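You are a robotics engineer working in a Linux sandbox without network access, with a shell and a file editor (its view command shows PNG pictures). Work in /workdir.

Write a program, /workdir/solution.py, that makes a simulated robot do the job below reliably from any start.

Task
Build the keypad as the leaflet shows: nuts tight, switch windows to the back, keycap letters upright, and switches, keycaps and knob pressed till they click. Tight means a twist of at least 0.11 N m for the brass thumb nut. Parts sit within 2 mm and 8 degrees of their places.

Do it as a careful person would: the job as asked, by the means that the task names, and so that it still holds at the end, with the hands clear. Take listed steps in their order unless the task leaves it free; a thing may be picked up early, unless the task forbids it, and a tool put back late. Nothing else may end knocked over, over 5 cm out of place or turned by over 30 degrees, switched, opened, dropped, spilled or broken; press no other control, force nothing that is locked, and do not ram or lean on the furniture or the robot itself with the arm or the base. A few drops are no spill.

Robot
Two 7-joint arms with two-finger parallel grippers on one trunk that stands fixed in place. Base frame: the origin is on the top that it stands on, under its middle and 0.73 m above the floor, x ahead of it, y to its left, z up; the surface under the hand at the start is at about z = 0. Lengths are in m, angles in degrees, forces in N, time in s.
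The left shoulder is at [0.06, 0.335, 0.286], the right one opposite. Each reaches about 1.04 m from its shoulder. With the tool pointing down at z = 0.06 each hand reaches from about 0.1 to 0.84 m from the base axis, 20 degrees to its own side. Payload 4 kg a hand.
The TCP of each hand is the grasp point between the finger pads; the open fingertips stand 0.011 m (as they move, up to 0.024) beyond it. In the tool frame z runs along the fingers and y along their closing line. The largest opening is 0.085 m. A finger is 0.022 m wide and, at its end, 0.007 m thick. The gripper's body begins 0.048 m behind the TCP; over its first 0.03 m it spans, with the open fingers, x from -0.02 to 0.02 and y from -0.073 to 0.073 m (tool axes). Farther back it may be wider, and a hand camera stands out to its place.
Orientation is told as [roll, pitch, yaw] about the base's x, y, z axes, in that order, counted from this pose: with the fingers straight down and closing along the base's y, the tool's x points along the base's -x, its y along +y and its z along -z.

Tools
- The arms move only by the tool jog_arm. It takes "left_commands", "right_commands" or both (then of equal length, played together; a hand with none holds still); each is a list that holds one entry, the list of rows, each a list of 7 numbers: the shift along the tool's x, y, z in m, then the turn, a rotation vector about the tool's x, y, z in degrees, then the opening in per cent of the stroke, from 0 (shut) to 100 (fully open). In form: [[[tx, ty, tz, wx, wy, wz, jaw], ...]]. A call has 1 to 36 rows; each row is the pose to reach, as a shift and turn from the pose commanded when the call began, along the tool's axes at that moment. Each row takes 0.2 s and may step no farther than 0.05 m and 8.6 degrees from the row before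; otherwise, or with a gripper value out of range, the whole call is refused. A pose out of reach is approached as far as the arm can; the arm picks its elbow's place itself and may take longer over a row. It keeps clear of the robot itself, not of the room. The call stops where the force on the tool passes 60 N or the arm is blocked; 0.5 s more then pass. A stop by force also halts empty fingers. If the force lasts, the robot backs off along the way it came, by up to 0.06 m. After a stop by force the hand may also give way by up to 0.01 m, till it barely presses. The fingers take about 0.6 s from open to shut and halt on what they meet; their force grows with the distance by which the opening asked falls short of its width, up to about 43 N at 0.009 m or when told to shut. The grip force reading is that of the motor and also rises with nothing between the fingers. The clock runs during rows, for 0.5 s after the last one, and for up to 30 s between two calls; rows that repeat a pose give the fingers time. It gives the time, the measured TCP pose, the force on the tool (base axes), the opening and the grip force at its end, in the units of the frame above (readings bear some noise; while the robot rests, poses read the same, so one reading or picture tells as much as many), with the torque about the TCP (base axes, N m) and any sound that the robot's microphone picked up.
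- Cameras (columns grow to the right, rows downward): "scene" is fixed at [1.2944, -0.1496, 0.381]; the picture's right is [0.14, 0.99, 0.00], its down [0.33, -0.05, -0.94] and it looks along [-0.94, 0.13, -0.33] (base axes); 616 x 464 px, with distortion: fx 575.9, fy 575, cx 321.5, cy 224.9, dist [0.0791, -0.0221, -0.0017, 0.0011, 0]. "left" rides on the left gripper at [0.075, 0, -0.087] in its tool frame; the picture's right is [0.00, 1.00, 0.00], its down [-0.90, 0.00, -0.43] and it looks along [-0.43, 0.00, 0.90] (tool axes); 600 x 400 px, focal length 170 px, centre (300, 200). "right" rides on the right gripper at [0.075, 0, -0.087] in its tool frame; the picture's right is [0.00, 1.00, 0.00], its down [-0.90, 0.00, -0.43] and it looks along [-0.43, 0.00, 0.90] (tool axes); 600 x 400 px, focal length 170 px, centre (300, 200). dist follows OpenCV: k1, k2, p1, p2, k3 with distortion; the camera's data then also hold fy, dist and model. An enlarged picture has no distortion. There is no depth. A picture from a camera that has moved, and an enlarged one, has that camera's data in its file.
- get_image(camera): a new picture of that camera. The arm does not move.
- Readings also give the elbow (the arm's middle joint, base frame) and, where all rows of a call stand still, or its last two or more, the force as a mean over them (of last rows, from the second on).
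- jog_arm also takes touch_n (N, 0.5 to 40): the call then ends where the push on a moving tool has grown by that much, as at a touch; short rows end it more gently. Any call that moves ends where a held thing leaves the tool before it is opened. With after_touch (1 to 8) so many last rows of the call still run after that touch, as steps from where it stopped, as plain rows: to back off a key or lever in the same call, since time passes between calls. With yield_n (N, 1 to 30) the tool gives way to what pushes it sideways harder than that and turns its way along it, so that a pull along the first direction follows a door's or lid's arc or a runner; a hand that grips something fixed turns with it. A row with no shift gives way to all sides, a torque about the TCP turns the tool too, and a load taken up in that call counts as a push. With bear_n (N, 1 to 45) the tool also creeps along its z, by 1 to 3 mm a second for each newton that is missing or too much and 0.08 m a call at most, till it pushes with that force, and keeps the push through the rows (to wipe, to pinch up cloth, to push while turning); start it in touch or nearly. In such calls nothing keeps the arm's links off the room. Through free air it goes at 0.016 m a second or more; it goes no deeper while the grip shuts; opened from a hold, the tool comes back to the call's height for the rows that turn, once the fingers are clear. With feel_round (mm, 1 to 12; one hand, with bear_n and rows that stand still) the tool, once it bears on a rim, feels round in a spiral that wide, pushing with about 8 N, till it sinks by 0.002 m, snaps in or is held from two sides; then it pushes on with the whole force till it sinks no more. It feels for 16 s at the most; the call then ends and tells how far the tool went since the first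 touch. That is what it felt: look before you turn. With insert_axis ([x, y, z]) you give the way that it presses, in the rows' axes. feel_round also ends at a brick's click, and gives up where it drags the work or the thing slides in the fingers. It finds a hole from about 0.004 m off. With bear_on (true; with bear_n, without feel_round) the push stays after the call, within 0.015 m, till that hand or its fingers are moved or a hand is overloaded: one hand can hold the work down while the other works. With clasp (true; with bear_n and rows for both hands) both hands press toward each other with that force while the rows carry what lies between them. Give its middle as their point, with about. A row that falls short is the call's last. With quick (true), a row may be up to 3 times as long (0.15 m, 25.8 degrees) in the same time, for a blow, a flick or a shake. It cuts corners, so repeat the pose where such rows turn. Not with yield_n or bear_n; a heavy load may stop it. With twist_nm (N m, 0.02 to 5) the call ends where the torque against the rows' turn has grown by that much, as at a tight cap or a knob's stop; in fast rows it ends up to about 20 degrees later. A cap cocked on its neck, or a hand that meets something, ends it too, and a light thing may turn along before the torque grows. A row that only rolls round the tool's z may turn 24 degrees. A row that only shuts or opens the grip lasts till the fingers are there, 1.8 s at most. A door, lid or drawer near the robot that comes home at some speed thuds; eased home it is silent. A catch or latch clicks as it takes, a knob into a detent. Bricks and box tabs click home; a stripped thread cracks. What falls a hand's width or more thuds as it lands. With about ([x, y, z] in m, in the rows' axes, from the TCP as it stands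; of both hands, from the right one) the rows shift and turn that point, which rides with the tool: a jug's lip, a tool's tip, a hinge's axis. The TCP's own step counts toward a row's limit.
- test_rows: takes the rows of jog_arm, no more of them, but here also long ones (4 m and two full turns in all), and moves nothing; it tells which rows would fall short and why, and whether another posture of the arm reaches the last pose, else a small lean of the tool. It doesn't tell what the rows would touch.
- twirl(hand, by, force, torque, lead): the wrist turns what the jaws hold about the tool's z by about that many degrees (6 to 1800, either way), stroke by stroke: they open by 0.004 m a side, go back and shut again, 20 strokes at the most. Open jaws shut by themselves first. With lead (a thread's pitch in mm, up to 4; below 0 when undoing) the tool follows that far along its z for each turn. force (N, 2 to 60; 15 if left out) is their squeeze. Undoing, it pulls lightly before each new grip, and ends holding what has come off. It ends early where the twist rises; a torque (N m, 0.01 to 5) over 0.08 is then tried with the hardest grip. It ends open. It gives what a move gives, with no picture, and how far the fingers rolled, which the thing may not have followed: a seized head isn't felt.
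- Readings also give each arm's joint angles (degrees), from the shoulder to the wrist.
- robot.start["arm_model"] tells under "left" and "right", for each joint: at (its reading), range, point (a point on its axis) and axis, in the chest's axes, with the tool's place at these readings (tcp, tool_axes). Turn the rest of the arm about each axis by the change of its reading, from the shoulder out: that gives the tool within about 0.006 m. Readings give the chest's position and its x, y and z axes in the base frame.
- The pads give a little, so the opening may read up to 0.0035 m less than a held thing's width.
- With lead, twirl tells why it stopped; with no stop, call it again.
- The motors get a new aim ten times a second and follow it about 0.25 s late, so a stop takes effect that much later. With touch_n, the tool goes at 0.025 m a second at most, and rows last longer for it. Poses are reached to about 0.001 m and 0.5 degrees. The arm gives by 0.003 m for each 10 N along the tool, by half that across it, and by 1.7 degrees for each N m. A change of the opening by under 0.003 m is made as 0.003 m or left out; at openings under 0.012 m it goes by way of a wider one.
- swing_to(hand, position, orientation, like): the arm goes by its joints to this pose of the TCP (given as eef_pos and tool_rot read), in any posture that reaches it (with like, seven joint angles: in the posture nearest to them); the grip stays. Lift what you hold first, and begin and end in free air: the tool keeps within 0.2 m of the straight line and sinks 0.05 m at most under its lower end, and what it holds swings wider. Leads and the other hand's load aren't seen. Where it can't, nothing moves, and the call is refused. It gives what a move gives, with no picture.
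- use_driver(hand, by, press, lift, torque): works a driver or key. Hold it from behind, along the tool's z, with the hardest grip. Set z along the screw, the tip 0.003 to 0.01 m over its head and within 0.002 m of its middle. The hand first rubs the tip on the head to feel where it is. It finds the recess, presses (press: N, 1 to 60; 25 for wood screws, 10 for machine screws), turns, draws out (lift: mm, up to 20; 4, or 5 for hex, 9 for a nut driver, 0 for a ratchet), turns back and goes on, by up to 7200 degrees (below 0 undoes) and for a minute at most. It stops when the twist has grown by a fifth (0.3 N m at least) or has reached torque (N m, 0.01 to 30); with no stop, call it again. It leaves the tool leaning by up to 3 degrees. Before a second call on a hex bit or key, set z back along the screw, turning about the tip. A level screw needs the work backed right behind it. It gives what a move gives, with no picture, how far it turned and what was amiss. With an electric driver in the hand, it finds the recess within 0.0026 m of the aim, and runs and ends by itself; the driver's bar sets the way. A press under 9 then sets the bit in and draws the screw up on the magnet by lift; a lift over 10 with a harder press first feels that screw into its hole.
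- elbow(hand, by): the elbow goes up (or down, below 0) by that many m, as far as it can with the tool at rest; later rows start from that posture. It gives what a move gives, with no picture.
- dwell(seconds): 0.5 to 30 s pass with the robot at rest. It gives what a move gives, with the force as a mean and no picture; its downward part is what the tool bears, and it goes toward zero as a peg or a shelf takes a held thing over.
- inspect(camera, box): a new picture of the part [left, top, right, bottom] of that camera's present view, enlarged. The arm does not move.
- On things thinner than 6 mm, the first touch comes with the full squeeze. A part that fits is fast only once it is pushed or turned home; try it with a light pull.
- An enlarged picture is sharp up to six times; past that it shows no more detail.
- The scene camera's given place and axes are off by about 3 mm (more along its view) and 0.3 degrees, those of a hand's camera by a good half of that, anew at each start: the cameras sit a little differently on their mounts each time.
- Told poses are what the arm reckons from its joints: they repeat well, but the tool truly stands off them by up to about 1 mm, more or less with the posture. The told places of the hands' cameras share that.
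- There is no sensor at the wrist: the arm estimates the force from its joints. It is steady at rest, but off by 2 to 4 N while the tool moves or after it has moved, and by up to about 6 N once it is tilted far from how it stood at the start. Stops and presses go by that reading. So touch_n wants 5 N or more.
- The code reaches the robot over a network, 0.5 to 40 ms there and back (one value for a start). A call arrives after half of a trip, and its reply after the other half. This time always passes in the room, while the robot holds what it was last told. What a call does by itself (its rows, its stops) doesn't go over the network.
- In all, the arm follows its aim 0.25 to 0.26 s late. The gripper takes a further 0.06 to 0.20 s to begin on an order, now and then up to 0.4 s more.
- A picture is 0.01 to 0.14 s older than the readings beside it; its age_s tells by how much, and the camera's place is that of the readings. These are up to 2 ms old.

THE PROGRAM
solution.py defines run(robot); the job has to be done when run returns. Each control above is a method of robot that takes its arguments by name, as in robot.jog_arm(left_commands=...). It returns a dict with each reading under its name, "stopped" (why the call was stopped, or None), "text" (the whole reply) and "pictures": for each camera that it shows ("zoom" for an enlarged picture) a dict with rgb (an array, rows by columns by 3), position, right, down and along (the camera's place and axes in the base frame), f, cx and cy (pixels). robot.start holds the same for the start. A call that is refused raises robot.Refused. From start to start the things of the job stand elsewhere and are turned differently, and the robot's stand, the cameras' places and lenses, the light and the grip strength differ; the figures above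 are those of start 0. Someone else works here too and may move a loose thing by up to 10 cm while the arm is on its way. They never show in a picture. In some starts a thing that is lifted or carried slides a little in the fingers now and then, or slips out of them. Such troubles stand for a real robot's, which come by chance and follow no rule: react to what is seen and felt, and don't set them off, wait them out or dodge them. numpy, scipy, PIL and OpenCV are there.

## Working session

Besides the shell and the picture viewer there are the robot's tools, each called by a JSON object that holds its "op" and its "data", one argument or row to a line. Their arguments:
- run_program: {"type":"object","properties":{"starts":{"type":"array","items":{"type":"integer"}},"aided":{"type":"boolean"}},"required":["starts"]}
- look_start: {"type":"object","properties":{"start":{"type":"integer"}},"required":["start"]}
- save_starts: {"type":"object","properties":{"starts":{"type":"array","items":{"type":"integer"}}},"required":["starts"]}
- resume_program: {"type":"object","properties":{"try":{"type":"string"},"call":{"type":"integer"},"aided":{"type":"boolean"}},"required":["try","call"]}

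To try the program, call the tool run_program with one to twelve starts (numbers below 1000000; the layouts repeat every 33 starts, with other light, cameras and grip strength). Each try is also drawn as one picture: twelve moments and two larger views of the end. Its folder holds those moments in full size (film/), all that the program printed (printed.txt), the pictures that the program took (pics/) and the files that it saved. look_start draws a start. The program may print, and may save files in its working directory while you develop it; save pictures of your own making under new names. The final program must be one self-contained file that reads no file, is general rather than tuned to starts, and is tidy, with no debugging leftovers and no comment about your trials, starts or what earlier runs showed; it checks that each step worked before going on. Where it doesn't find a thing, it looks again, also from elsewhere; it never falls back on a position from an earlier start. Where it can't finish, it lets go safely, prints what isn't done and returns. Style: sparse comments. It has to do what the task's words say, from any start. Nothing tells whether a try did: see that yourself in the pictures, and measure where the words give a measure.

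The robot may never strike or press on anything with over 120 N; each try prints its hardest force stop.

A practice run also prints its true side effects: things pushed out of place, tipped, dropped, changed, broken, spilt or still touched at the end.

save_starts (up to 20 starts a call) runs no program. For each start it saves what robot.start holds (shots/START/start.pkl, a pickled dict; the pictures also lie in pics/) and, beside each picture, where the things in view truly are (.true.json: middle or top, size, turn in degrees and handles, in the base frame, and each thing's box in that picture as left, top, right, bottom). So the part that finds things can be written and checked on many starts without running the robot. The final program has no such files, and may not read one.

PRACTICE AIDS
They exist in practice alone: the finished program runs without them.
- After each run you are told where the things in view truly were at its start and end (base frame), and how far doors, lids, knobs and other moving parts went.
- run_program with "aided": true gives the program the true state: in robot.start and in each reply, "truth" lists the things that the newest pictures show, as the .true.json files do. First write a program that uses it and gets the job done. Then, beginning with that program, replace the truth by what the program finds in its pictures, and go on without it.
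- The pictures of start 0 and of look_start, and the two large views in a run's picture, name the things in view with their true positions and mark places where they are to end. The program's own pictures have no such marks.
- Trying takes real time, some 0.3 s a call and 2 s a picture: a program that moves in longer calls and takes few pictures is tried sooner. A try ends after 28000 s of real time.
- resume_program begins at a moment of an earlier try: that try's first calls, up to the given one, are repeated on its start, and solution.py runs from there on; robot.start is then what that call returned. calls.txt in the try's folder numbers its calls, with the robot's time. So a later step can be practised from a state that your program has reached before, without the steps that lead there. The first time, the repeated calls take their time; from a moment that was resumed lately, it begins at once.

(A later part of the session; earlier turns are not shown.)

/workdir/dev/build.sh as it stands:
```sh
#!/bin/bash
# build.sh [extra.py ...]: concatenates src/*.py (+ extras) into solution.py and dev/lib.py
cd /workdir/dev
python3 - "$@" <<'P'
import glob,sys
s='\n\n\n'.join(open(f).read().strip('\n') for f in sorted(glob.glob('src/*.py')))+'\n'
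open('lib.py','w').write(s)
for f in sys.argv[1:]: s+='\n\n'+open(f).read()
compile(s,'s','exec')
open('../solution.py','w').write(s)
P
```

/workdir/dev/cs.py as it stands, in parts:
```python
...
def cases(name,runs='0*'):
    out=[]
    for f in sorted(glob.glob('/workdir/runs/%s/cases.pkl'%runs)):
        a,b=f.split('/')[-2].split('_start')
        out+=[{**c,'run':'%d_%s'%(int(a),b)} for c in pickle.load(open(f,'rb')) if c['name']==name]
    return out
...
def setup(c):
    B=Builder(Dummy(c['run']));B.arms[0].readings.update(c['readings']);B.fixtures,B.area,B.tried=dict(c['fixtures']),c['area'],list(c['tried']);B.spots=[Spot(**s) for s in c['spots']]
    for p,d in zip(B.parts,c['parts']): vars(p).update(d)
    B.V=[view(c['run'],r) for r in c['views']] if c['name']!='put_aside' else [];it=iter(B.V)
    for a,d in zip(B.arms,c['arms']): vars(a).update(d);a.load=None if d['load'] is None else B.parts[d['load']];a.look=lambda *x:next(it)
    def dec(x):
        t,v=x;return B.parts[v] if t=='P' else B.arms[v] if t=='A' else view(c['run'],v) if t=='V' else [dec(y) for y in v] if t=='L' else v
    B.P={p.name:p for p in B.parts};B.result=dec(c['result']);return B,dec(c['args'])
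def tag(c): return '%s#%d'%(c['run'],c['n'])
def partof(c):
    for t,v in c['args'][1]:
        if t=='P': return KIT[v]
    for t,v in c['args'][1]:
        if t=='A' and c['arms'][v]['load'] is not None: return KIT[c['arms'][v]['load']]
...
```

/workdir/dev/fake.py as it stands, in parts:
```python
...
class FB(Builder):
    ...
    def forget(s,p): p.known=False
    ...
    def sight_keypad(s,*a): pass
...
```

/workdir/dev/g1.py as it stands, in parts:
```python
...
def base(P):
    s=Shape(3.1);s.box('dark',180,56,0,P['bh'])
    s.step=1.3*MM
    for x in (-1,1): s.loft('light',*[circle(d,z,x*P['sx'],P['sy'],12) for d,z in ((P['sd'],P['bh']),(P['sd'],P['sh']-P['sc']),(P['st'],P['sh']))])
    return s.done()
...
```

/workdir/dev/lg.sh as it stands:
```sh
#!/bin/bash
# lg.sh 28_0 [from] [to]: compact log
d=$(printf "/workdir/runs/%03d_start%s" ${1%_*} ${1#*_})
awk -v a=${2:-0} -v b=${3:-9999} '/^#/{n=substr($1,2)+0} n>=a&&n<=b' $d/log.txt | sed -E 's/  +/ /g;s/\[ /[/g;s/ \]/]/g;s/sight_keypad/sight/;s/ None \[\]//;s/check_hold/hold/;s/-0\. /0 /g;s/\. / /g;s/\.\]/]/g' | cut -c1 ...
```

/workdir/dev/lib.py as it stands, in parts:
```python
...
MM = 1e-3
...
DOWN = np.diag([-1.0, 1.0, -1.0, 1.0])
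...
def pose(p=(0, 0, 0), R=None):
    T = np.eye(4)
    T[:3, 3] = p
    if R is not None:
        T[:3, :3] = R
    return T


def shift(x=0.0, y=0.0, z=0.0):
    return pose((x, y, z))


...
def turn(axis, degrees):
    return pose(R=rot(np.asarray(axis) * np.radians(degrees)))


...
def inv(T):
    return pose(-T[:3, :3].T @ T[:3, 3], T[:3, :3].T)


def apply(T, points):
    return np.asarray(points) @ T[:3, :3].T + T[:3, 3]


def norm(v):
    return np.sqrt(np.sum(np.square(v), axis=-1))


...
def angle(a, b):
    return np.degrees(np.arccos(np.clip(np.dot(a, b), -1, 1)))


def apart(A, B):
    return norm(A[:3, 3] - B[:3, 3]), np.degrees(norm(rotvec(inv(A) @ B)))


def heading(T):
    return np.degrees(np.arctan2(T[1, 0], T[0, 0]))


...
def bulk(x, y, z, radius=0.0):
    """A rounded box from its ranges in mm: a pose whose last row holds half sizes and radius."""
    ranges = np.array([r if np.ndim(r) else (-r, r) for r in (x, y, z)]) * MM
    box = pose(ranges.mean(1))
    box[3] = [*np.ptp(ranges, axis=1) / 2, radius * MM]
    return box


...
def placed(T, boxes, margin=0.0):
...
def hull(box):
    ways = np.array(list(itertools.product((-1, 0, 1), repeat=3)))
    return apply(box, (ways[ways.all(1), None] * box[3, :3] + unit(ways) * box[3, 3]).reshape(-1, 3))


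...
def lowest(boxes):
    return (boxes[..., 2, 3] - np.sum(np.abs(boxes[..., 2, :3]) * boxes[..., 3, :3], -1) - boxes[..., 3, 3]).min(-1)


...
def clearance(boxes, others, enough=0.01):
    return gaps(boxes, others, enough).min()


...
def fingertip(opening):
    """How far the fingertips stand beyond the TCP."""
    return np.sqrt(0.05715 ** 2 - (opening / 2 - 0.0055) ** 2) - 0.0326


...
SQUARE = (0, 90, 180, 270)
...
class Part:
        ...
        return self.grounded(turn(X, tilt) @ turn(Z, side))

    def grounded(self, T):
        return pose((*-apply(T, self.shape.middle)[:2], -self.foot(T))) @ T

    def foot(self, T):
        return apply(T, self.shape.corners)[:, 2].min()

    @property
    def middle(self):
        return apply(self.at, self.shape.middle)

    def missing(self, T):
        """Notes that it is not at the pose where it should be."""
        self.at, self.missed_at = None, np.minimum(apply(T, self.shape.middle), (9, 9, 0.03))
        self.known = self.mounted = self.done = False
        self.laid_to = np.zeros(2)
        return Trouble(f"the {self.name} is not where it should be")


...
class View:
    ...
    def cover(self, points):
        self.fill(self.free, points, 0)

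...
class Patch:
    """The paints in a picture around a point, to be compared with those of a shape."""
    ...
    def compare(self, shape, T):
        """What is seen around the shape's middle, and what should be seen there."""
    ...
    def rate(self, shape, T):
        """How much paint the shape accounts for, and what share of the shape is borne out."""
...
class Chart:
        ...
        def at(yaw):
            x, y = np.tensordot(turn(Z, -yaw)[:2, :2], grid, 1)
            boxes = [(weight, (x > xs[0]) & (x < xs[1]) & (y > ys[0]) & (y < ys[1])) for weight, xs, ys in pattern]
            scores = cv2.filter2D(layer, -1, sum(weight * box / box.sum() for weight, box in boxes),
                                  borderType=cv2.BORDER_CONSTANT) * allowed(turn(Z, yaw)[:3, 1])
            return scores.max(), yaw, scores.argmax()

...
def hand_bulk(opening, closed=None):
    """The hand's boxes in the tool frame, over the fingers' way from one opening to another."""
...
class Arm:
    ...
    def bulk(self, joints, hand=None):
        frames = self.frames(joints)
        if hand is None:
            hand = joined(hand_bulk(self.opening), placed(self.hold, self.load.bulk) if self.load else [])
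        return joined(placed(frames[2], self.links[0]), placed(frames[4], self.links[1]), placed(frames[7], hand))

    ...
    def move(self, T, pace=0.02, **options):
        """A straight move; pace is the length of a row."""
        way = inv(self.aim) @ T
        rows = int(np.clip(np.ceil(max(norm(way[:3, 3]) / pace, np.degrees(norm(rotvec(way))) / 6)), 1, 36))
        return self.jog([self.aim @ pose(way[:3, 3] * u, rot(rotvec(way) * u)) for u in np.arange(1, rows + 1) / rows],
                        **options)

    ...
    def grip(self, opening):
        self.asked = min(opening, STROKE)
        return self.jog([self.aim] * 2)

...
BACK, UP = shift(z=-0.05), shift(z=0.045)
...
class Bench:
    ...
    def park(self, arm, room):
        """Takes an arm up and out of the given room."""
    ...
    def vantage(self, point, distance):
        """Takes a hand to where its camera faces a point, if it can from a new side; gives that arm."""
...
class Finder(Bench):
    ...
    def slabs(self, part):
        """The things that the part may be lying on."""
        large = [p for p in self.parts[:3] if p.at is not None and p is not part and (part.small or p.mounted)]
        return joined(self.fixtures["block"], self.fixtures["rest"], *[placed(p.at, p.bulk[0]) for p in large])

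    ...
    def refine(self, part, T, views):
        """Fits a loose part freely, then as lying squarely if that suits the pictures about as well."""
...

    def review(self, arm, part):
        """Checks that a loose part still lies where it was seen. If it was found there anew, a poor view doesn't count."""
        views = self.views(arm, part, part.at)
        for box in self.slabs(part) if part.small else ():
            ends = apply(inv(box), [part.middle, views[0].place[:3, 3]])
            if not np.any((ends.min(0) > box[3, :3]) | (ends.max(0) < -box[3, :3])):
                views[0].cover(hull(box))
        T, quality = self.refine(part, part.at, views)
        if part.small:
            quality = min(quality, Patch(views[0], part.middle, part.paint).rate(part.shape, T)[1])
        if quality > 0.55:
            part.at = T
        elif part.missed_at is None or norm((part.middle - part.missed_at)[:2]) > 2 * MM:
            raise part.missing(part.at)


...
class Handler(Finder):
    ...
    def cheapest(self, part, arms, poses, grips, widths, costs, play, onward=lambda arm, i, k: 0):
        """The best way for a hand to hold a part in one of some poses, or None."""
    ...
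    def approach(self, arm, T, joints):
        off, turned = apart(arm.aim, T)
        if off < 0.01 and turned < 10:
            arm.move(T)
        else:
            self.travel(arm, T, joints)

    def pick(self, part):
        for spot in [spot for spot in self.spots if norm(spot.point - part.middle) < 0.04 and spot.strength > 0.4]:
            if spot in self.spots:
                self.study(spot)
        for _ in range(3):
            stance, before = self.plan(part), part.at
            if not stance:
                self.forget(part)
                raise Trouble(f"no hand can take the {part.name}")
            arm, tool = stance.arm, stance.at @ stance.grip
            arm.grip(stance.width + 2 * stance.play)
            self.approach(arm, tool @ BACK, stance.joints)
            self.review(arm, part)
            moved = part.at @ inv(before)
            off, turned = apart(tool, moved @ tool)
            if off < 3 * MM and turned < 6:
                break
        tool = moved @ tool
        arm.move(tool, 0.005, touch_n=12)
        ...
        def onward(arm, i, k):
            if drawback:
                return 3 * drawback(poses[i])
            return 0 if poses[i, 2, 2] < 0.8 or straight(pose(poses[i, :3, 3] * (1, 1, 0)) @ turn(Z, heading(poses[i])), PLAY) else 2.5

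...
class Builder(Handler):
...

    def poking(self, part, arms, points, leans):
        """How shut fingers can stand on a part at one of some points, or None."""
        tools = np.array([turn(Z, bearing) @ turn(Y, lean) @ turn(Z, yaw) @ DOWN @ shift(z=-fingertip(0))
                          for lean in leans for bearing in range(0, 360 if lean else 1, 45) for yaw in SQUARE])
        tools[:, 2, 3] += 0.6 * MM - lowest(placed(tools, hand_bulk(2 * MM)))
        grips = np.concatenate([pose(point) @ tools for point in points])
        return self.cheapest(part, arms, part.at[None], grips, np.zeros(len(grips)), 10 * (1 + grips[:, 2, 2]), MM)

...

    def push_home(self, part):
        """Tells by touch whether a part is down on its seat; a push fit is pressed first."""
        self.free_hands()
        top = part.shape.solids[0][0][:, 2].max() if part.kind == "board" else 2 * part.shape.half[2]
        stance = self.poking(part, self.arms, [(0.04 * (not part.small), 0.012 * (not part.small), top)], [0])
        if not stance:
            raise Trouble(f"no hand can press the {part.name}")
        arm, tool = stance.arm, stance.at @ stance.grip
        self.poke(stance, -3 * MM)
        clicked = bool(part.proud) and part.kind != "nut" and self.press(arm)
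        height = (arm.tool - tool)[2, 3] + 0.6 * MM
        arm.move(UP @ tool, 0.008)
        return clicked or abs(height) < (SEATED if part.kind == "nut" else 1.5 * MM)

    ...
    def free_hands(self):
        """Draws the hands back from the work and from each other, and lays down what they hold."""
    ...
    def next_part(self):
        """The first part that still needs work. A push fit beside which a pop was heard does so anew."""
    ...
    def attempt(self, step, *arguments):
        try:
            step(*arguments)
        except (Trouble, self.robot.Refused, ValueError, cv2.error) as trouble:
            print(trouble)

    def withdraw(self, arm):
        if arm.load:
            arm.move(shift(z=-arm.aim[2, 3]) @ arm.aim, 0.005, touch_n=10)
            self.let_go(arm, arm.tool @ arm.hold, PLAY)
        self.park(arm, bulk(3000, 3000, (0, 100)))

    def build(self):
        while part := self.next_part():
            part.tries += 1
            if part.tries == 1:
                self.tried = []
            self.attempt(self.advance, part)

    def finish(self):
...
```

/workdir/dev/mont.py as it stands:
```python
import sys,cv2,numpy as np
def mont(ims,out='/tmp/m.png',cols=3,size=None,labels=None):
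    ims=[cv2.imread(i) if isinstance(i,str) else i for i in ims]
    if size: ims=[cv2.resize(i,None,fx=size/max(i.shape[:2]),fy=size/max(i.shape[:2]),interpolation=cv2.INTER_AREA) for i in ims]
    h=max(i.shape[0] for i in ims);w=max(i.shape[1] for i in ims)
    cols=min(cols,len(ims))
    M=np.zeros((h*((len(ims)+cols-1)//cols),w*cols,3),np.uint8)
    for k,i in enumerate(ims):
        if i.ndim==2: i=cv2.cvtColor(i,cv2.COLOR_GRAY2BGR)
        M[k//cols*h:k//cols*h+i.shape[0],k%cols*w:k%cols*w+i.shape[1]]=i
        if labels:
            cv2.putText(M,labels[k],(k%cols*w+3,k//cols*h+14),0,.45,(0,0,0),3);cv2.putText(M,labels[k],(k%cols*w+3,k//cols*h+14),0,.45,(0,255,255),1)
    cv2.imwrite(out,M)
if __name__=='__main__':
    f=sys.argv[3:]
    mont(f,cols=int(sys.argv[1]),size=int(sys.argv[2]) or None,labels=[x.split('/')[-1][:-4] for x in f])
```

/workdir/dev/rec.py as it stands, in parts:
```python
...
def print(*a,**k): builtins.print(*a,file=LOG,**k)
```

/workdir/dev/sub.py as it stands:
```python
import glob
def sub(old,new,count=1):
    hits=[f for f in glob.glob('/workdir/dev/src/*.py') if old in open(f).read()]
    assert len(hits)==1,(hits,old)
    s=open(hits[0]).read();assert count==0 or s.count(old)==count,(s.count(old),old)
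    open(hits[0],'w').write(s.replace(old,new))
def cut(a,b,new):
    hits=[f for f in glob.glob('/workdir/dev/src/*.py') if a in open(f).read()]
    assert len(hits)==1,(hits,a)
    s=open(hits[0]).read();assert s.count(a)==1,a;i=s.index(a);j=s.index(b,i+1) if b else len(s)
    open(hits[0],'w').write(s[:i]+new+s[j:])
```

View /workdir/runs/034_start142/film.png

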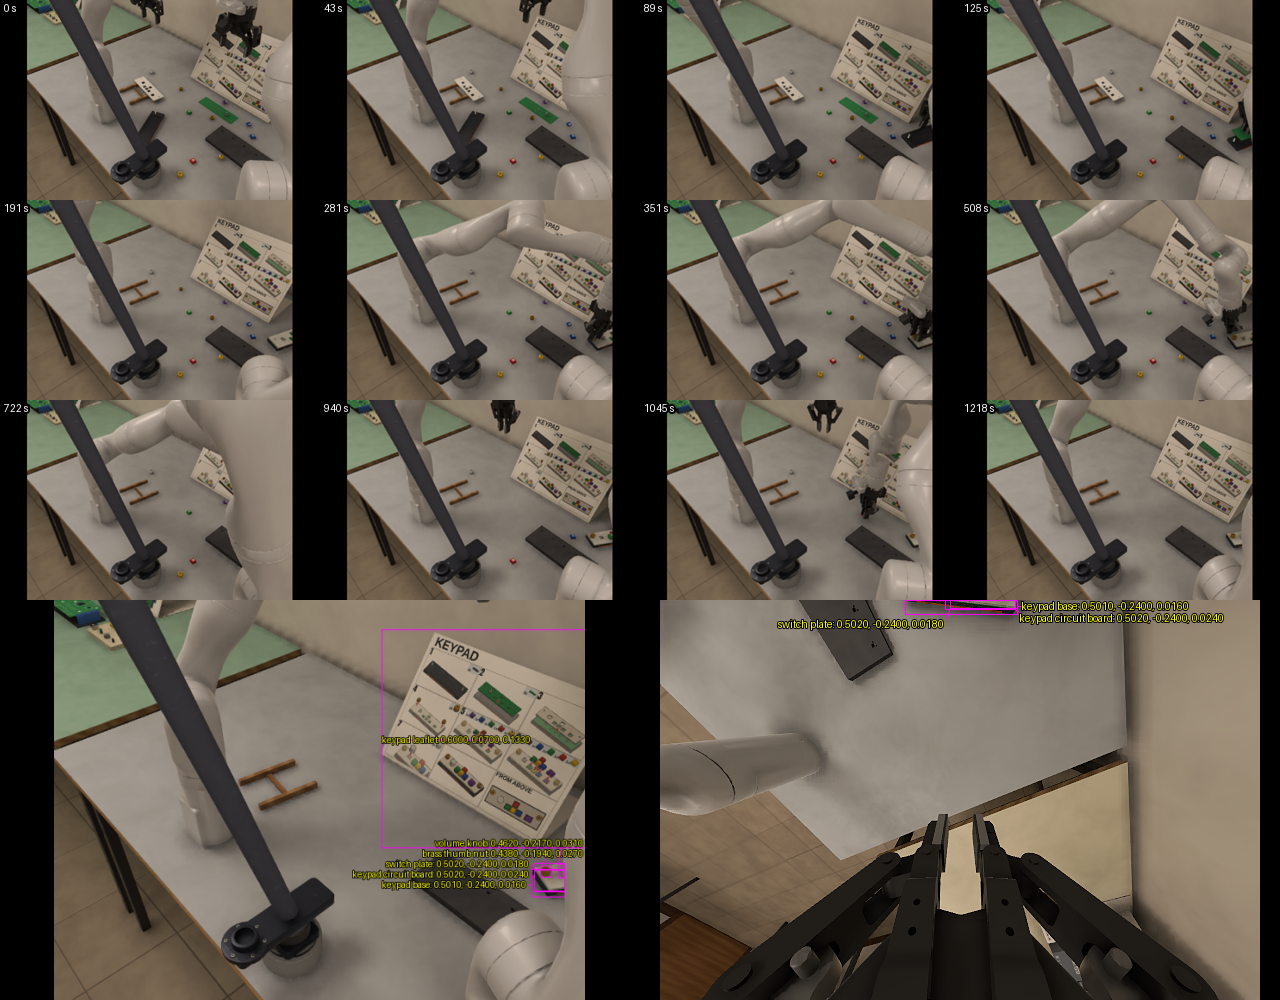

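```bash
cd /workdir/dev; grep -h push_home ../runs/0[23]*/log.txt | cut -c1-80 | head; W=120 bash lg.sh 34_141 140 330 | grep -v "plan plate $\|awkw"; python3 mont.py 5 400 $(for s in 140 162 163 142 136 141 145 135 158 137; do ls ../runs/034_start$s/pics/*zoom.png | sort -V | tail -2 | head -1; done)
```

```text
    return self.screw(part) if part.kind == "nut" else self.push_home(part)
    return self.screw(part) if part.kind == "nut" else self.push_home(part)
    return self.screw(part) if part.kind == "nut" else self.push_home(part)
    return self.screw(part) if part.kind == "nut" else self.push_home(part)
#460 t836/2135 push_home purple switch True  
#142 t142/223 review plate [381.6 240.2 16] y-90 t0 ag1.00 
#149 t149/231 hold w52.0 ag0.95 d[-0.1 -0.5 1.1] r[0 0.1 -0.1] 
#152 LOST in swing_to w42.3 z108 True
#152 TROUBLE plate : the plate is not where it should be
#160 t162/259 locate plate [352.5 -132.1 16.1] y123 t23 
#160 t162/259 plan plate r c1.8 lean23 pitch0 tip[0 0 0.7] 
#168 t173/268 review plate [355 -130.4 15.7] y121 t32 ag0.99 
#168 TROUBLE plate : no hand can take the plate
#173 t176/274 locate plate [354.1 -131 15.7] y121 t28 
#173 t176/274 plan plate r c4.7 lean28 pitch0 tip[60 0 0.7] 
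#179 t182/280 review plate [355.1 -130.2 15.2] y121 t33 ag0.98 
#179 TROUBLE plate : no hand can take the plate
#184 t188/287 locate plate [355.3 -130.5 15.9] y121 t29 
#184 TROUBLE plate : no hand can take the plate
#190 t197/297 locate plate [354.7 -130.9 15] y121 t29 
#190 TROUBLE plate : no hand can take the plate
#195 t206/308 locate plate [353.6 -131.8 15] y121 t28 
#195 TROUBLE plate : no hand can take the plate
#200 t213/316 locate plate [353.8 -132.3 15.4] y121 t28 
#200 TROUBLE plate : no hand can take the plate
#206 t221/324 locate plate [355.1 -130.2 15.4] y121 t32 
#206 TROUBLE plate : no hand can take the plate
#212 t229/332 locate plate None 
#222 t243/344 locate plate [354 -131.8 14.7] y121 t28 
#222 TROUBLE plate : no hand can take the plate
#227 t249/351 locate plate [354.3 -131.2 15.3] y121 t28 
#227 TROUBLE plate : no hand can take the plate
#232 t255/358 locate plate [354.9 -130.3 16.6] y121 t32 
#232 TROUBLE plate : no hand can take the plate
#238 t264/366 locate plate [354.7 -130.7 15.6] y121 t29 
#238 TROUBLE plate : no hand can take the plate
#243 t269/373 locate plate [353.6 -131.1 16.2] y121 t28 
#243 t269/373 plan plate r c3.3 lean28 pitch0 tip[30 0 0.7] 
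#249 t275/378 review plate [355.1 -130.4 15.5] y121 t33 ag0.93 
#249 TROUBLE plate : no hand can take the plate
#256 t284/388 locate plate [354.5 -131 14.8] y121 t28 
#256 TROUBLE plate : no hand can take the plate
#261 t288/393 locate plate [354.9 -131.1 15.2] y121 t29 
#261 TROUBLE plate : no hand can take the plate
#266 t294/400 locate plate [353.3 -128.6 19.4] y120 t32 
#266 t294/400 plan plate r c4.8 lean32 pitch0 tip[45 0 0.7] 
#274 t306/409 review plate [354.9 -130.2 15.2] y121 t33 ag0.91 
#274 TROUBLE plate : no hand can take the plate
#281 t315/417 locate plate [354.6 -131.2 15] y121 t28 
#281 TROUBLE plate : no hand can take the plate
#286 t321/424 locate plate [353.8 -131.6 15.6] y121 t28 
#286 TROUBLE plate : no hand can take the plate
#291 t326/432 locate plate [354.1 -131.8 15.4] y121 t28 
#291 TROUBLE plate : no hand can take the plate
#296 t331/438 locate plate [353.6 -132 15.3] y121 t28 
#296 TROUBLE plate : no hand can take the plate
#301 t337/447 locate plate [350.4 -129.2 21.6] y121 t31 
#301 t337/447 plan plate r c3.2 lean31 pitch0 tip[30 0 0.7] 
#309 t348/457 review plate None ag0.29 !! the plate is not where it should be 
#309 TROUBLE plate : the plate is not where it should be
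#317 t356/468 locate plate [355.3 -130.4 15.5] y121 t33 
#317 TROUBLE plate : no hand can take the plate
#322 t365/477 locate plate [355.4 -130.7 15.7] y121 t30 
#322 TROUBLE plate : no hand can take the plate
#327 t371/485 locate plate [354.4 -131.2 15.8] y121 t28 
#327 TROUBLE plate : no hand can take the plate
```

View /tmp/m.png

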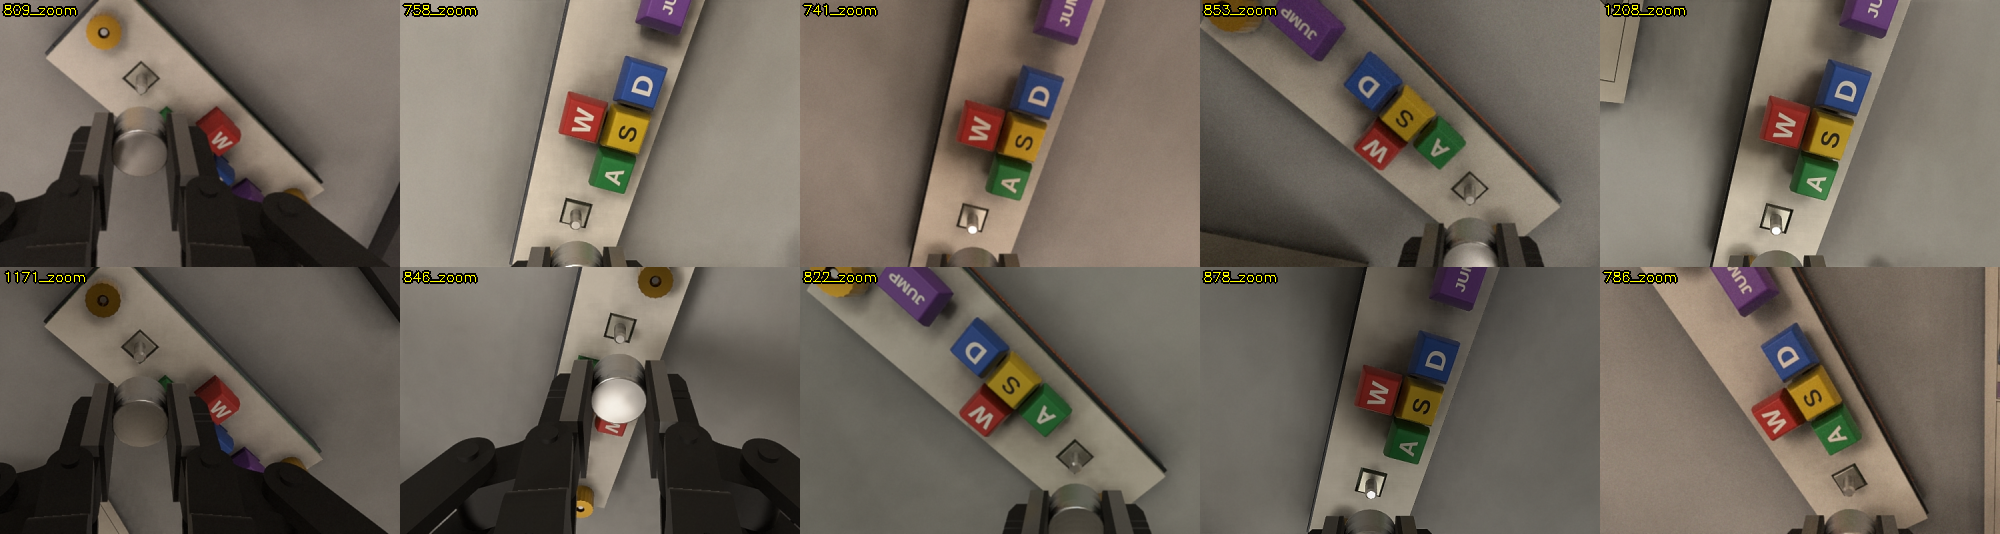

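```bash
cd /workdir/dev; W=120 bash lg.sh 34_141 328 460 | grep -v "plan plate $\|awkw"; ls ../runs/034_start141/o1[67]*; python3 mont.py 1 1300 ../runs/034_start141/o168.jpg ../runs/034_start141/o173.jpg
```

```text
#332 t376/493 locate plate [355.1 -130.9 15.8] y121 t28 
#332 TROUBLE plate : no hand can take the plate
#337 t383/503 locate plate [355.6 -130.8 15.7] y121 t32 
#337 TROUBLE plate : no hand can take the plate
#342 t388/510 locate plate [355.2 -130.8 15.7] y121 t28 
#342 TROUBLE plate : no hand can take the plate
#347 t394/519 locate plate [355.5 -130.6 15.3] y121 t34 
#347 TROUBLE plate : no hand can take the plate
#353 t402/529 locate plate [353.8 -132.3 15.6] y121 t28 
#353 t402/529 plan plate r c5.4 lean28 pitch0 tip[60 0 0.7] 
#361 t416/540 review plate [354.8 -130.3 15.3] y121 t33 ag0.98 
#361 TROUBLE plate : no hand can take the plate
#366 t420/547 locate plate [354.3 -130.9 15.8] y121 t28 
#366 t420/547 plan plate r c4.9 lean28 pitch0 tip[60 0 0.7] 
#372 t427/553 review plate [355.1 -130.4 15.4] y121 t33 ag0.97 
#379 t433/562 hold w52.0 ag0.66 d[0.3 -0.1 0.6] r[0.1 -0.3 0.1] 
#388 t442/574 sight [335.2 -150.5 0] y120 t0 ag0.89 d[0.2 -0.2 0] r[0 0 -0.1] 
#393 t444/579 hold w52.0 ag0.99 d[-0.1 0.1 0.5] r[0.1 0.1 0.1] 
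#394 jog err [0.4 0.2 -3] F [-2.34 -1.26 -7.51]
#400 t452/593 sight [335.4 -150.6 0] y120 t0 ag0.94 d[0.2 -0.1 0] r[0 0 0.1] 
#400 t452/593 height plate 0.32 ag0.99 d[0.3 0.2 0.3] r[0.1 0 0.1] 
#403 t454/596 identify yellow keycap [266.7 6.5 0] y-131 t0 
#406 t459/600 identify left nut [161.2 281.2 0] y-5 t0 
#406 t459/601 plan left nut r c2.0 lean10 pitch10 tip[0.5 0 4] 
#412 t473/611 review left nut [161.2 281.1 0] y-10 t0 ag0.92 
#417 t480/618 hold w15.6 ag0.87 d[0 0 0.4] r[0 -1.1 -0] 
#422 t485/625 sight [335.8 -150.5 0] y120 t0 ag0.95 d[0.6 0 0] r[0 0 0.1] 
#425 t487/628 hold w15.6 ag0.99 d[-0.4 -0.2 0.5] r[0 -0.7 -0] 
#426 jog err [-0.5 -0.1 -2.2] F [-0.89 0.9 -5.02]
#432 t494/646 sight [336.4 -150.5 0] y120 t0 ag0.98 d[0.6 0 0] r[0 0 0.2] 
#432 t494/646 height left nut 5.27 ag0.94 d[0.1 0.1 0.9] r[-0.1 0.1 -0.1] 
#435 t511/659 poke l c1.4 lean15 pitch15 tip[72 -47 6.9] 
#440 t516/666 sight [336.2 -150.4 0] y120 t0 ag0.99 d[-0.2 0.1 0] r[0 0 -0] 
#440 t516/666 height left nut 5.20 ag0.96 d[-0.1 -0.1 2.9] r[0.1 0.1 0.2] 
#446 t531/705 sight [336.1 -150.3 0] y120 t0 ag0.97 d[-0.1 0.2 0] r[0 0 -0] 
#451 t543/743 sight [336.1 -149.9 0] y120 t0 ag0.92 d[0 0.4 0] r[0 0 0] 
#456 t555/783 sight [336.7 -148.7 0] y121 t0 ag0.89 d[0.6 1.2 0] r[0 0 0.5] 
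../runs/034_start141/o160.jpg
../runs/034_start141/o168.jpg
../runs/034_start141/o173.jpg
../runs/034_start141/o179.jpg
```

View /tmp/m.png

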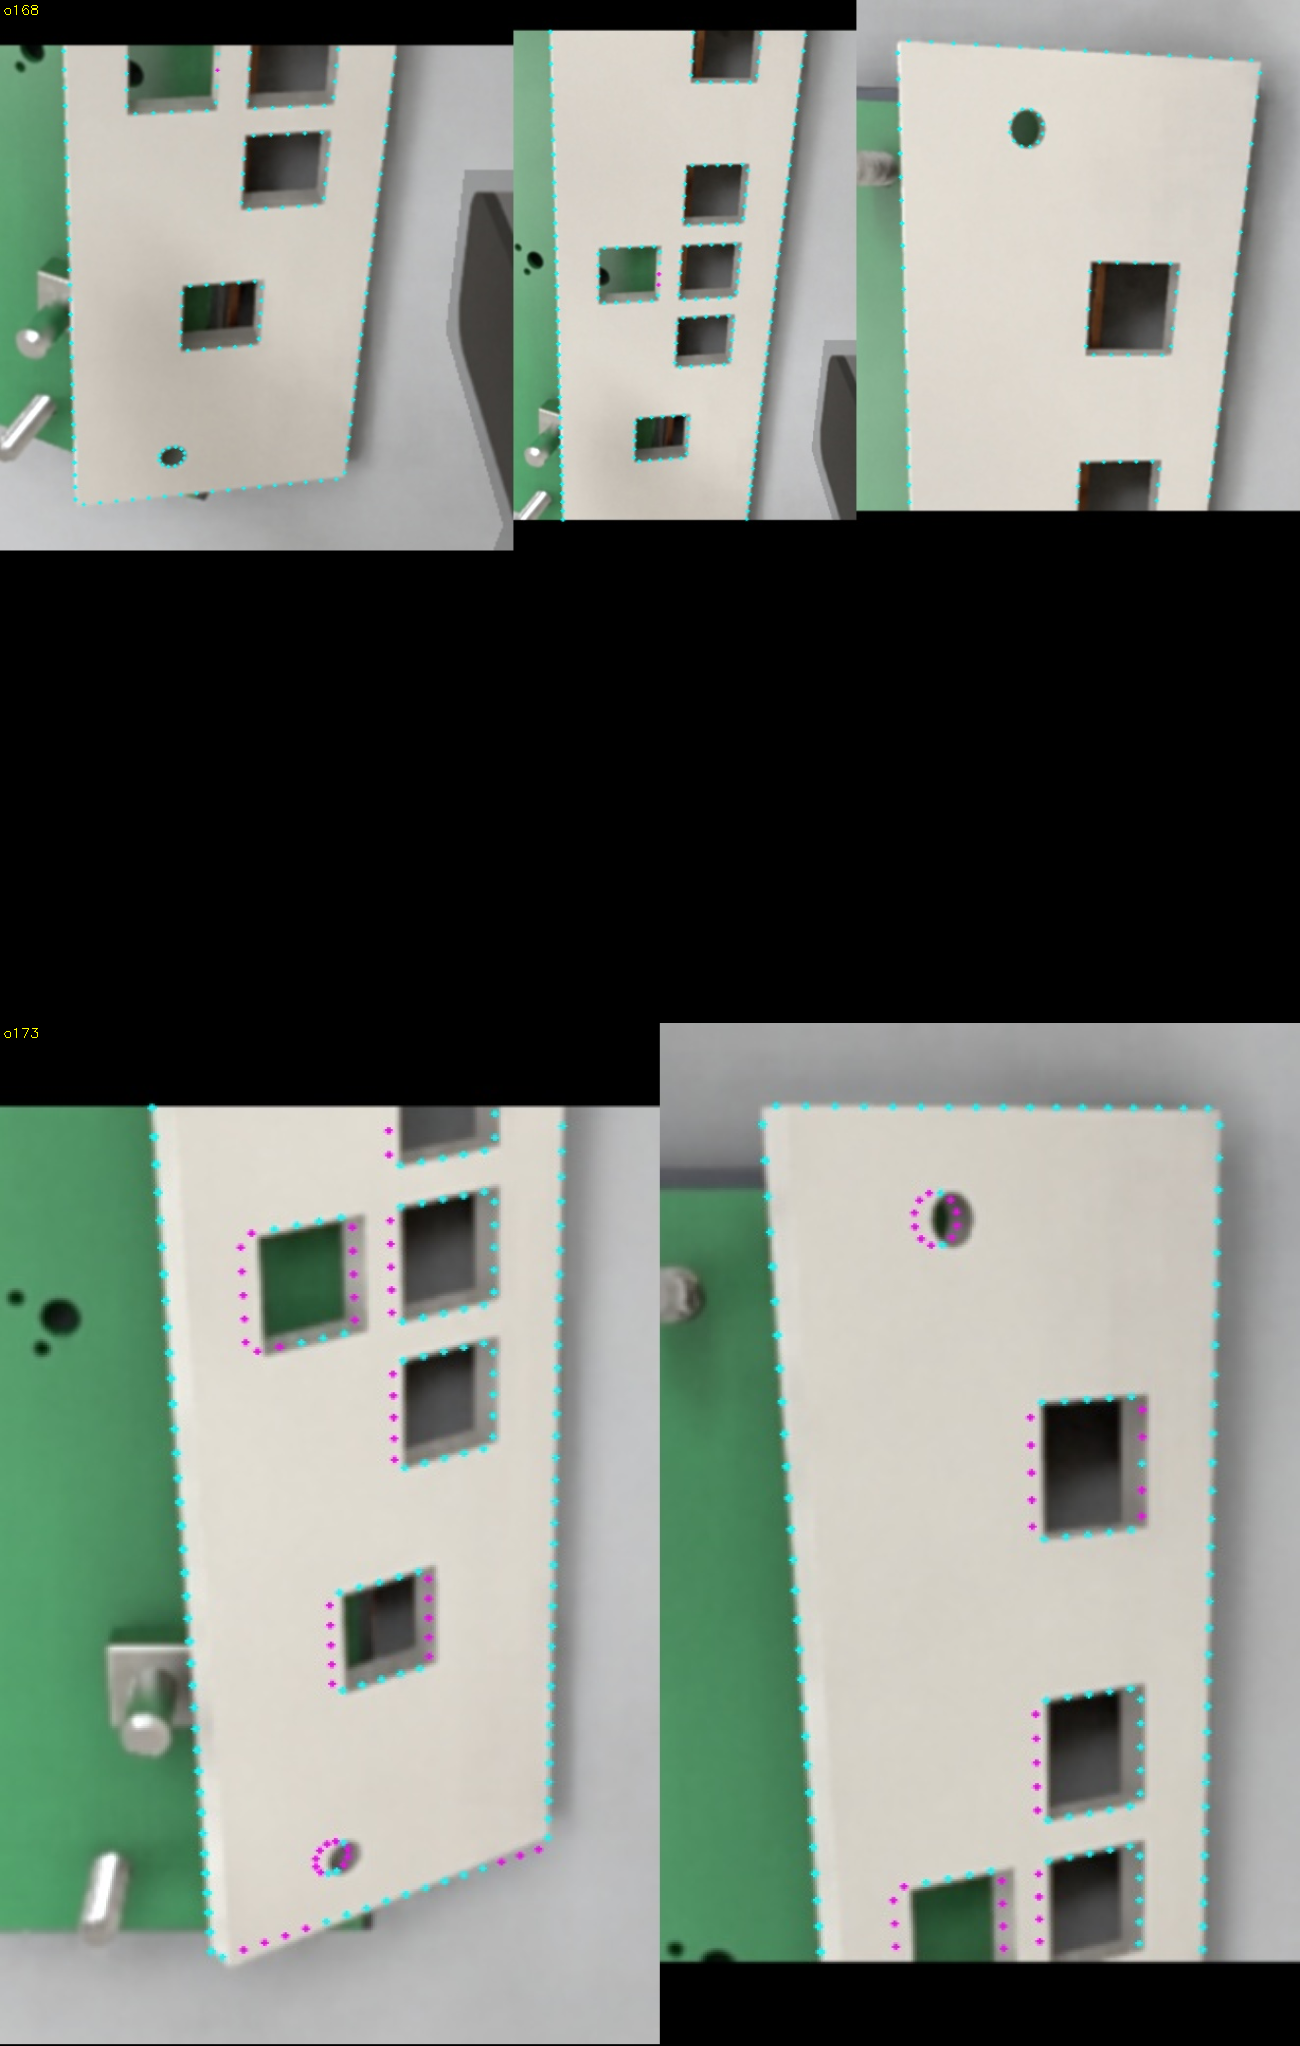

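```bash
cd /workdir/dev; sed -n '/^class Patch/,/^def read_letter/p' src/20_fit.py; sed -n '/    def spots/,$p' src/25_chart.py | head -30; sed -n 1,50p src/15_parts.py
```

```text
class Patch:
    """The paints in a picture around a point, to be compared with those of a shape."""

    def __init__(self, view, point, paint):
        self.view, self.eye, self.paint = view, view.place[:3, 3], paint
        self.grid = np.dstack(np.mgrid[-33:34, -33:34] * 0.8 * MM) @ rot(swing(Z, unit(point - self.eye)))[:, :2].T
        value, coloured = view.rgb.max(2), view.likeness(paint if paint in HUES else "red")
        near = view.project(point + self.grid)
        value = value / np.average(view.sample(value, near) + 1, weights=view.sample(coloured, near) ** 4 + 1e-9)
        dark = ramp(value, 0.65, 0.4)
        self.evidence = (2 * np.dstack([coloured, dark, (1 - coloured) * (1 - dark)]) - 1) * view.free[..., None]
        self.evidence = np.float32(self.evidence)

    def compare(self, shape, T):
        """What is seen around the shape's middle, and what should be seen there."""
        grid = apply(T, shape.middle) + self.grid
        inner = grid[14:-14, 14:-14]
        paints = shape.cast(apply(inv(T), self.eye), apply(inv(T), inner.reshape(-1, 3)))[1].reshape(inner.shape[:2])
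        dark, light = paints == PAINTS.index("dark"), paints == PAINTS.index("light")
        wanted = np.dstack([(paints >= 0) & ~dark & ~light, 2 * dark, 2 * light])
        return self.view.sample(self.evidence, self.view.project(grid)), np.float32(wanted)

    def likeliest(self, shape, guesses, count):
        if self.paint not in HUES:
            return guesses[::2] + guesses[-1:]
        scored = []
        for T in guesses:
            _, score, _, (u, v) = cv2.minMaxLoc(cv2.matchTemplate(*self.compare(shape, T), cv2.TM_CCORR))
            scored.append((score, pose(self.grid[v + 19, u + 19]) @ T))
        return [T for _, T in sorted(scored, key=first)[-count:]]

    def rate(self, shape, T):
        """How much paint the shape accounts for, and what share of the shape is borne out."""
        if self.paint not in HUES:
            return 1, 1
        core = self.view.project(apply(T, shape.middle) + self.grid[25:-25, 25:-25])
        if self.paint == "brass" and self.view.sample(self.view.likeness("yellow"), core).mean() < 0.25:
            return 0, 0  # mere wood
        seen, wanted = self.compare(shape, T)
        votes = seen[14:-14, 14:-14] * wanted
        return votes.sum(), votes.sum() / max(np.abs(votes).sum(), 100)


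def read_letter(part, T, view):
    def spots(self, paint, hidden):
        def blur(layer, size):
            return cv2.GaussianBlur(np.float32(np.nan_to_num(layer)), (0, 0), size * MM / self.CELL)

        if paint == "metal":
            grey = np.log(self.layer(lambda view: view.grey, hidden) + 8)
            cells = np.indices(grey.shape)[::-1].transpose(1, 2, 0)
            inner, outer, far = (np.array([cv2.remap(grey, np.float32(cells + way[:2] / self.CELL), None, cv2.INTER_LINEAR)
                                           for way in circle(size, 0, sides=12)]) for size in (16, 26, 36))
            steps = np.sort(ramp(np.nan_to_num(inner - outer - np.fmax(outer - far, 0)), 0, 0.15), 0)
            plain = blur(self.layer(lambda view: view.saturation), 6) < 0.15
            score = np.pad((blur(steps[2:8].mean(0), 1) * plain)[8:-8, 8:-8], 8)
        else:
            layer = self.layer(lambda view: view.likeness(paint), hidden)
            score = blur(layer, 4) - 1.5 * blur(layer, 25) / np.maximum(blur(np.isfinite(layer), 25), 0.1)
        peaks = (score > 0.3) & (score == cv2.dilate(score, np.ones((9, 9))))
        spots = [Spot(point, paint, strength) for point, strength in zip(self.points[peaks], score[peaks])]
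        return sorted(spots, key=lambda spot: -spot.strength)[:6]
# ---------------------------------------------------------------- the kit (mm)

KEYS = {"green": (-17.05, -9.525), "yellow": (2, -9.525), "blue": (21.05, -9.525), "red": (2, 9.525),
        "purple": (53, -9.525)}
LETTERS = {"green": (13.3, [(-27, -31, -5, 33, 4, 33, 26, -31), (-16, -10, 20, -11)]),
           "yellow": (12.3, [(19, 23, 10, 30, -12, 31, -24, 20, -19, 7, 17, -4, 22, -18, 12, -30, -13, -30, -25, -21)]),
           "blue": (14, [(-26, 31, -26, -31, 7, -31, 23, -14, 24, 13, 6, 30, -28, 30)]),
           "red": (13.3, [(-41, 30, -22, -33, 0, 31, 23, -33, 42, 31)]),
           "purple": (8, [(-59, 14, -52, 14, -51, -10, -59, -17, -69, -12), (-38, 14, -38, -12, -27, -17, -15, -11, -15, 14),
                          (-2, -15, 1, 15, 13, -15, 27, 15, 28, -15), (41, -15, 41, 13, 60, 14, 64, 0, 44, -5)])}
STUDS = [(-78, 8), (78, 8)]
ENCODER = (-46, 0)
BASE_TOP = 14
PITCH = 0.8 * MM
SQUARE = (0, 90, 180, 270)
OFFSETS = (0, -2.5, 2.5, -6, 6, -9, 9)


def base_shape():
    shape = Shape(3.1)
    shape.box("dark", 179.4, 55.6, 0, BASE_TOP)
    shape.above(BASE_TOP - 1)
    shape.step = 1.3 * MM
    for stud in STUDS:
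        shape.loft("metal", *[circle(d, z, *stud, 12) for d, z in ((5, BASE_TOP), (5, 29.3), (2.6, 31))])
    return shape.done()


def board_shape():
    shape = Shape(3.1)
    shape.box("green", 176, 52, 0, 1.6)
    for hole in STUDS + list(KEYS.values()):
        shape.opening("metal", circle(5.1, 1.6, *hole, 12))
    shape.box("metal", 11.8, 11.8, 1.6, 7.6, *ENCODER)
    shape.loft("metal", *[circle(d, z, *ENCODER, 12) for d, z in ((6, 7.6), (6, 19), (4, 20))])
    return shape.done()


def plate_shape():
    shape = Shape(3.1)
    shape.box("shade", 176, 52, 0, 5, top="light")
    for hole in [ENCODER, *KEYS.values()]:
        shape.opening("light", oblong(14.1, 14.1, 5, *hole))
    for hole in STUDS:
        shape.opening("light", circle(5, 5, *hole, 12))
    return shape.done()


def block_shape():
    shape = Shape(3.1)
```

```bash
cd /workdir/dev; cp -r src /tmp/src34; cp -r src snap/src34; cat > /tmp/e.py <<'E'
from sub import *
cut('''    def poking(self''','''    def push_home''','')
sub('''    def pick(self, part):
''','''    def poking(self, part, arms, points, leans, costs=0, onward=lambda arm, tool: 0):
        """How shut fingers can stand at one of some points, given in a part's frame, or None."""
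        tools = np.array([turn(Z, heading(part.at) + bearing) @ turn(Y, lean) @ turn(Z, yaw) @ DOWN @ shift(z=-fingertip(0))
                          for lean in leans for bearing in range(0, 360 if lean else 1, 45) for yaw in SQUARE])
        tools[:, 2, 3] += 0.6 * MM - lowest(placed(tools, hand_bulk(2 * MM)))
        costs = np.add.outer(np.broadcast_to(costs, len(points)), 10 * (1 + tools[:, 2, 2])).ravel()
        tools = np.concatenate([pose(point) @ tools for point in apply(part.at, points)])
        return self.cheapest(part, arms, part.at[None], inv(part.at) @ tools, np.zeros(len(tools)), costs, MM,
                             lambda arm, i, k: onward(arm, tools[k]))

    def poke(self, stance, height):
        arm, tool = stance.arm, stance.at @ stance.grip
        arm.grip(0)
        self.approach(arm, UP @ tool, stance.joints)
        arm.move(shift(z=height) @ tool, 0.005, touch_n=15)

    def shove(self, part):
        """Pushes a part that no hand can take toward open room, with shut fingers."""
        def room(way):
            return sum(clearance(placed(pose(step * way) @ part.at, part.bulk), obstacles, 0.03) for step in steps)

        def lane(arm, tool):
            tools = [pose(step * side) @ tool for step in steps for side in (way, Z)] + [pose(steps[-1] * way) @ UP @ tool]
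            return 0 if clearance(placed(np.array(tools), hand_bulk(2 * MM)), obstacles) > MM else np.inf

        obstacles, corners = self.obstacles(part)[1:], apply(part.at, part.shape.corners)
        outline, steps = ConvexHull((corners - part.middle)[:, :2]).equations, np.linspace(0.005, 0.04, 8)
        heights = np.arange(2 * MM, max(corners[:, 2].max() - 2 * MM, 3 * MM), 2 * MM)
        for way in sorted((turn(Z, a)[:3, 0] for a in range(0, 360, 15)), key=room, reverse=True)[:14]:
            edge = np.min(-outline[:, 2] / np.maximum(-outline[:, :2] @ way[:2], 1e-6))
            points = np.array([(*(part.middle - (edge + gap) * way)[:2], z) for gap in (0.012, 0.018) for z in heights])
            if stance := self.poking(part, self.arms, apply(inv(part.at), points), (0, 25, 50), 200 * points[:, 2], lane):
                self.tried += [stance.at @ stance.grip] * 3
                self.poke(stance, 0)
                stance.arm.move(pose(steps[-1] * way) @ stance.arm.aim, 0.004, touch_n=10)
                stance.arm.move(UP @ stance.arm.aim, 0.008)
                part.at = pose((steps[-1] - 6 * MM) * way) @ part.at
                return

    def pick(self, part):
''')
sub('''            if not stance:
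                self.forget(part)
''','''            if not stance:
                if part.found_anew:
                    self.shove(part)
                self.forget(part)
''')
sub('''        elif part.missed_at is None or norm((part.middle - part.missed_at)[:2]) > 2 * MM:
''','''        elif not part.found_anew:
''')
sub('''    def missing(self, T):''','''    @property
    def found_anew(self):
        return self.missed_at is not None and norm((self.middle - self.missed_at)[:2]) < 2 * MM

    def missing(self, T):''')
sub('''    def build(self):
        while part := self.next_part():
            part.tries += 1
            if part.tries == 1:
                self.tried = []
            self.attempt(self.advance, part)
''','''    def look_over(self):
        """A last look at the whole keypad: a part that isn't seen on its seat needs work anew."""
        self.free_hands()
        arm = self.vantage(self.base.middle, 0.26)
        self.sight_keypad(arm, self.views(arm, self.base, self.base.at))
        for part in self.parts:
            if part.kind in ("keycap", "knob"):
                T, quality = self.compare(arm, part)
                part.done = quality > 0.4 and apart(T, part.at)[0] < 5 * MM

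    def build(self):
        looks = 0
        while part := self.next_part():
            part.tries += 1
            if part.tries == 1:
                self.tried = []
            self.attempt(self.advance, part)
            if all(part.done for part in self.parts) and (looks := looks + 1) < 3:
                self.attempt(self.look_over)
''')
cut('''    def review(self, arm, part):''',None,'''    def compare(self, arm, part):
        """The part's pose in a fresh look at where it should be, and how well the pictures bear that out."""
        views = self.views(arm, part, part.at)
        for box in self.slabs(part) if part.small else ():
            ends = apply(inv(box), [part.middle, views[0].place[:3, 3]])
            if not np.any((ends.min(0) > box[3, :3]) | (ends.max(0) < -box[3, :3])):
                views[0].cover(hull(box))
        T, quality = self.refine(part, part.at, views)
        if part.small:
            quality = min(quality, Patch(views[0], part.middle, part.paint).rate(part.shape, T)[1])
        return T, quality

    def review(self, arm, part):
        """Checks that a loose part still lies where it was seen. If it was found there anew, a poor view doesn't count."""
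        T, quality = self.compare(arm, part)
        if quality > 0.55:
            part.at = T
        elif not part.found_anew:
            raise part.missing(part.at)
''')
sub('''        self.park(arm, bulk(3000, 3000, (0, 100)))
''','''        if lowest(arm.bulk(arm.joints)) < 0.12:
            self.park(arm, bulk(3000, 3000, (0, 100)))
''')
E
python3 - < /tmp/e.py; bash build.sh
cat > /tmp/a.py <<'E'
from cs import *
import fake,time
np.set_printoptions(precision=0,suppress=True,linewidth=200)
C=[c for c in cases('plan','03*') if not c['result'][1]];print(len(C));seen={}
for c in C:
    k=c['run'],partof(c).name;seen[k]=seen.get(k,0)+1
    if seen[k]>2: continue
    B,(p,)=setup(c);t=time.time();m=p.middle;S=[]
    _p=B.poke;B.poke=lambda s,h:(S.append(s),_p(s,h))
    try: B.shove(p)
    except (Trouble,AssertionError) as e: print(e)
    print(tag(c),p.name,m*1e3,'t%.0f'%angle(p.at[:3,2],Z),(p.middle-m)*1e3,S and (S[0].arm.name,round(S[0].cost,1),apply(S[0].at@S[0].grip,fingertip(0)*Z)*1e3,round(angle((S[0].at@S[0].grip)[:3,2],-Z))),'cpu%.0f'%(time.time()-t))
E
OMP_NUM_THREADS=1 timeout 550 python3 - < /tmp/a.py
```

```text
46
32_114#510 yellow keycap [  70. -264.    5.] t0 [-34.   0.   0.] ('right', np.float64(4.6), array([  97., -264.,   15.]), 50) cpu5
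32_114#513 yellow keycap [  69. -265.    5.] t0 [33. -9.  0.] ('left', np.float64(4.8), array([  42., -257.,   15.]), 50) cpu5
32_119#259 left nut [709. -65.   9.] t77 [34.  0.  0.] ('right', np.float64(6.6), array([689., -65.,  25.]), 50) cpu2
('unreachable', 'left', array([nan, nan, nan, nan, nan, nan, nan]))
32_119#516 right nut [710.  17.  12.] t101 [0. 0. 0.] ('left', np.float64(3.7), array([686.,  10.,  19.]), 0) cpu1
32_119#570 right nut [708. -80.  12.] t75 [34.  0.  0.] ('right', np.float64(3.8), array([688., -80.,  19.]), 0) cpu1
33_120#70 board [177. 178.   3.] t23 [-33.  -9.   0.] ('left', np.float64(3.8), array([222., 190.,  16.]), 25) cpu1
34_141#168 plate [ 356. -130.   18.] t32 [ 29. -17.   0.] ('left', np.float64(6.3), array([299., -97.,  31.]), 0) cpu1
34_141#179 plate [ 356. -130.   17.] t33 [ 29. -17.   0.] ('left', np.float64(6.3), array([299., -97.,  31.]), 0) cpu1
```

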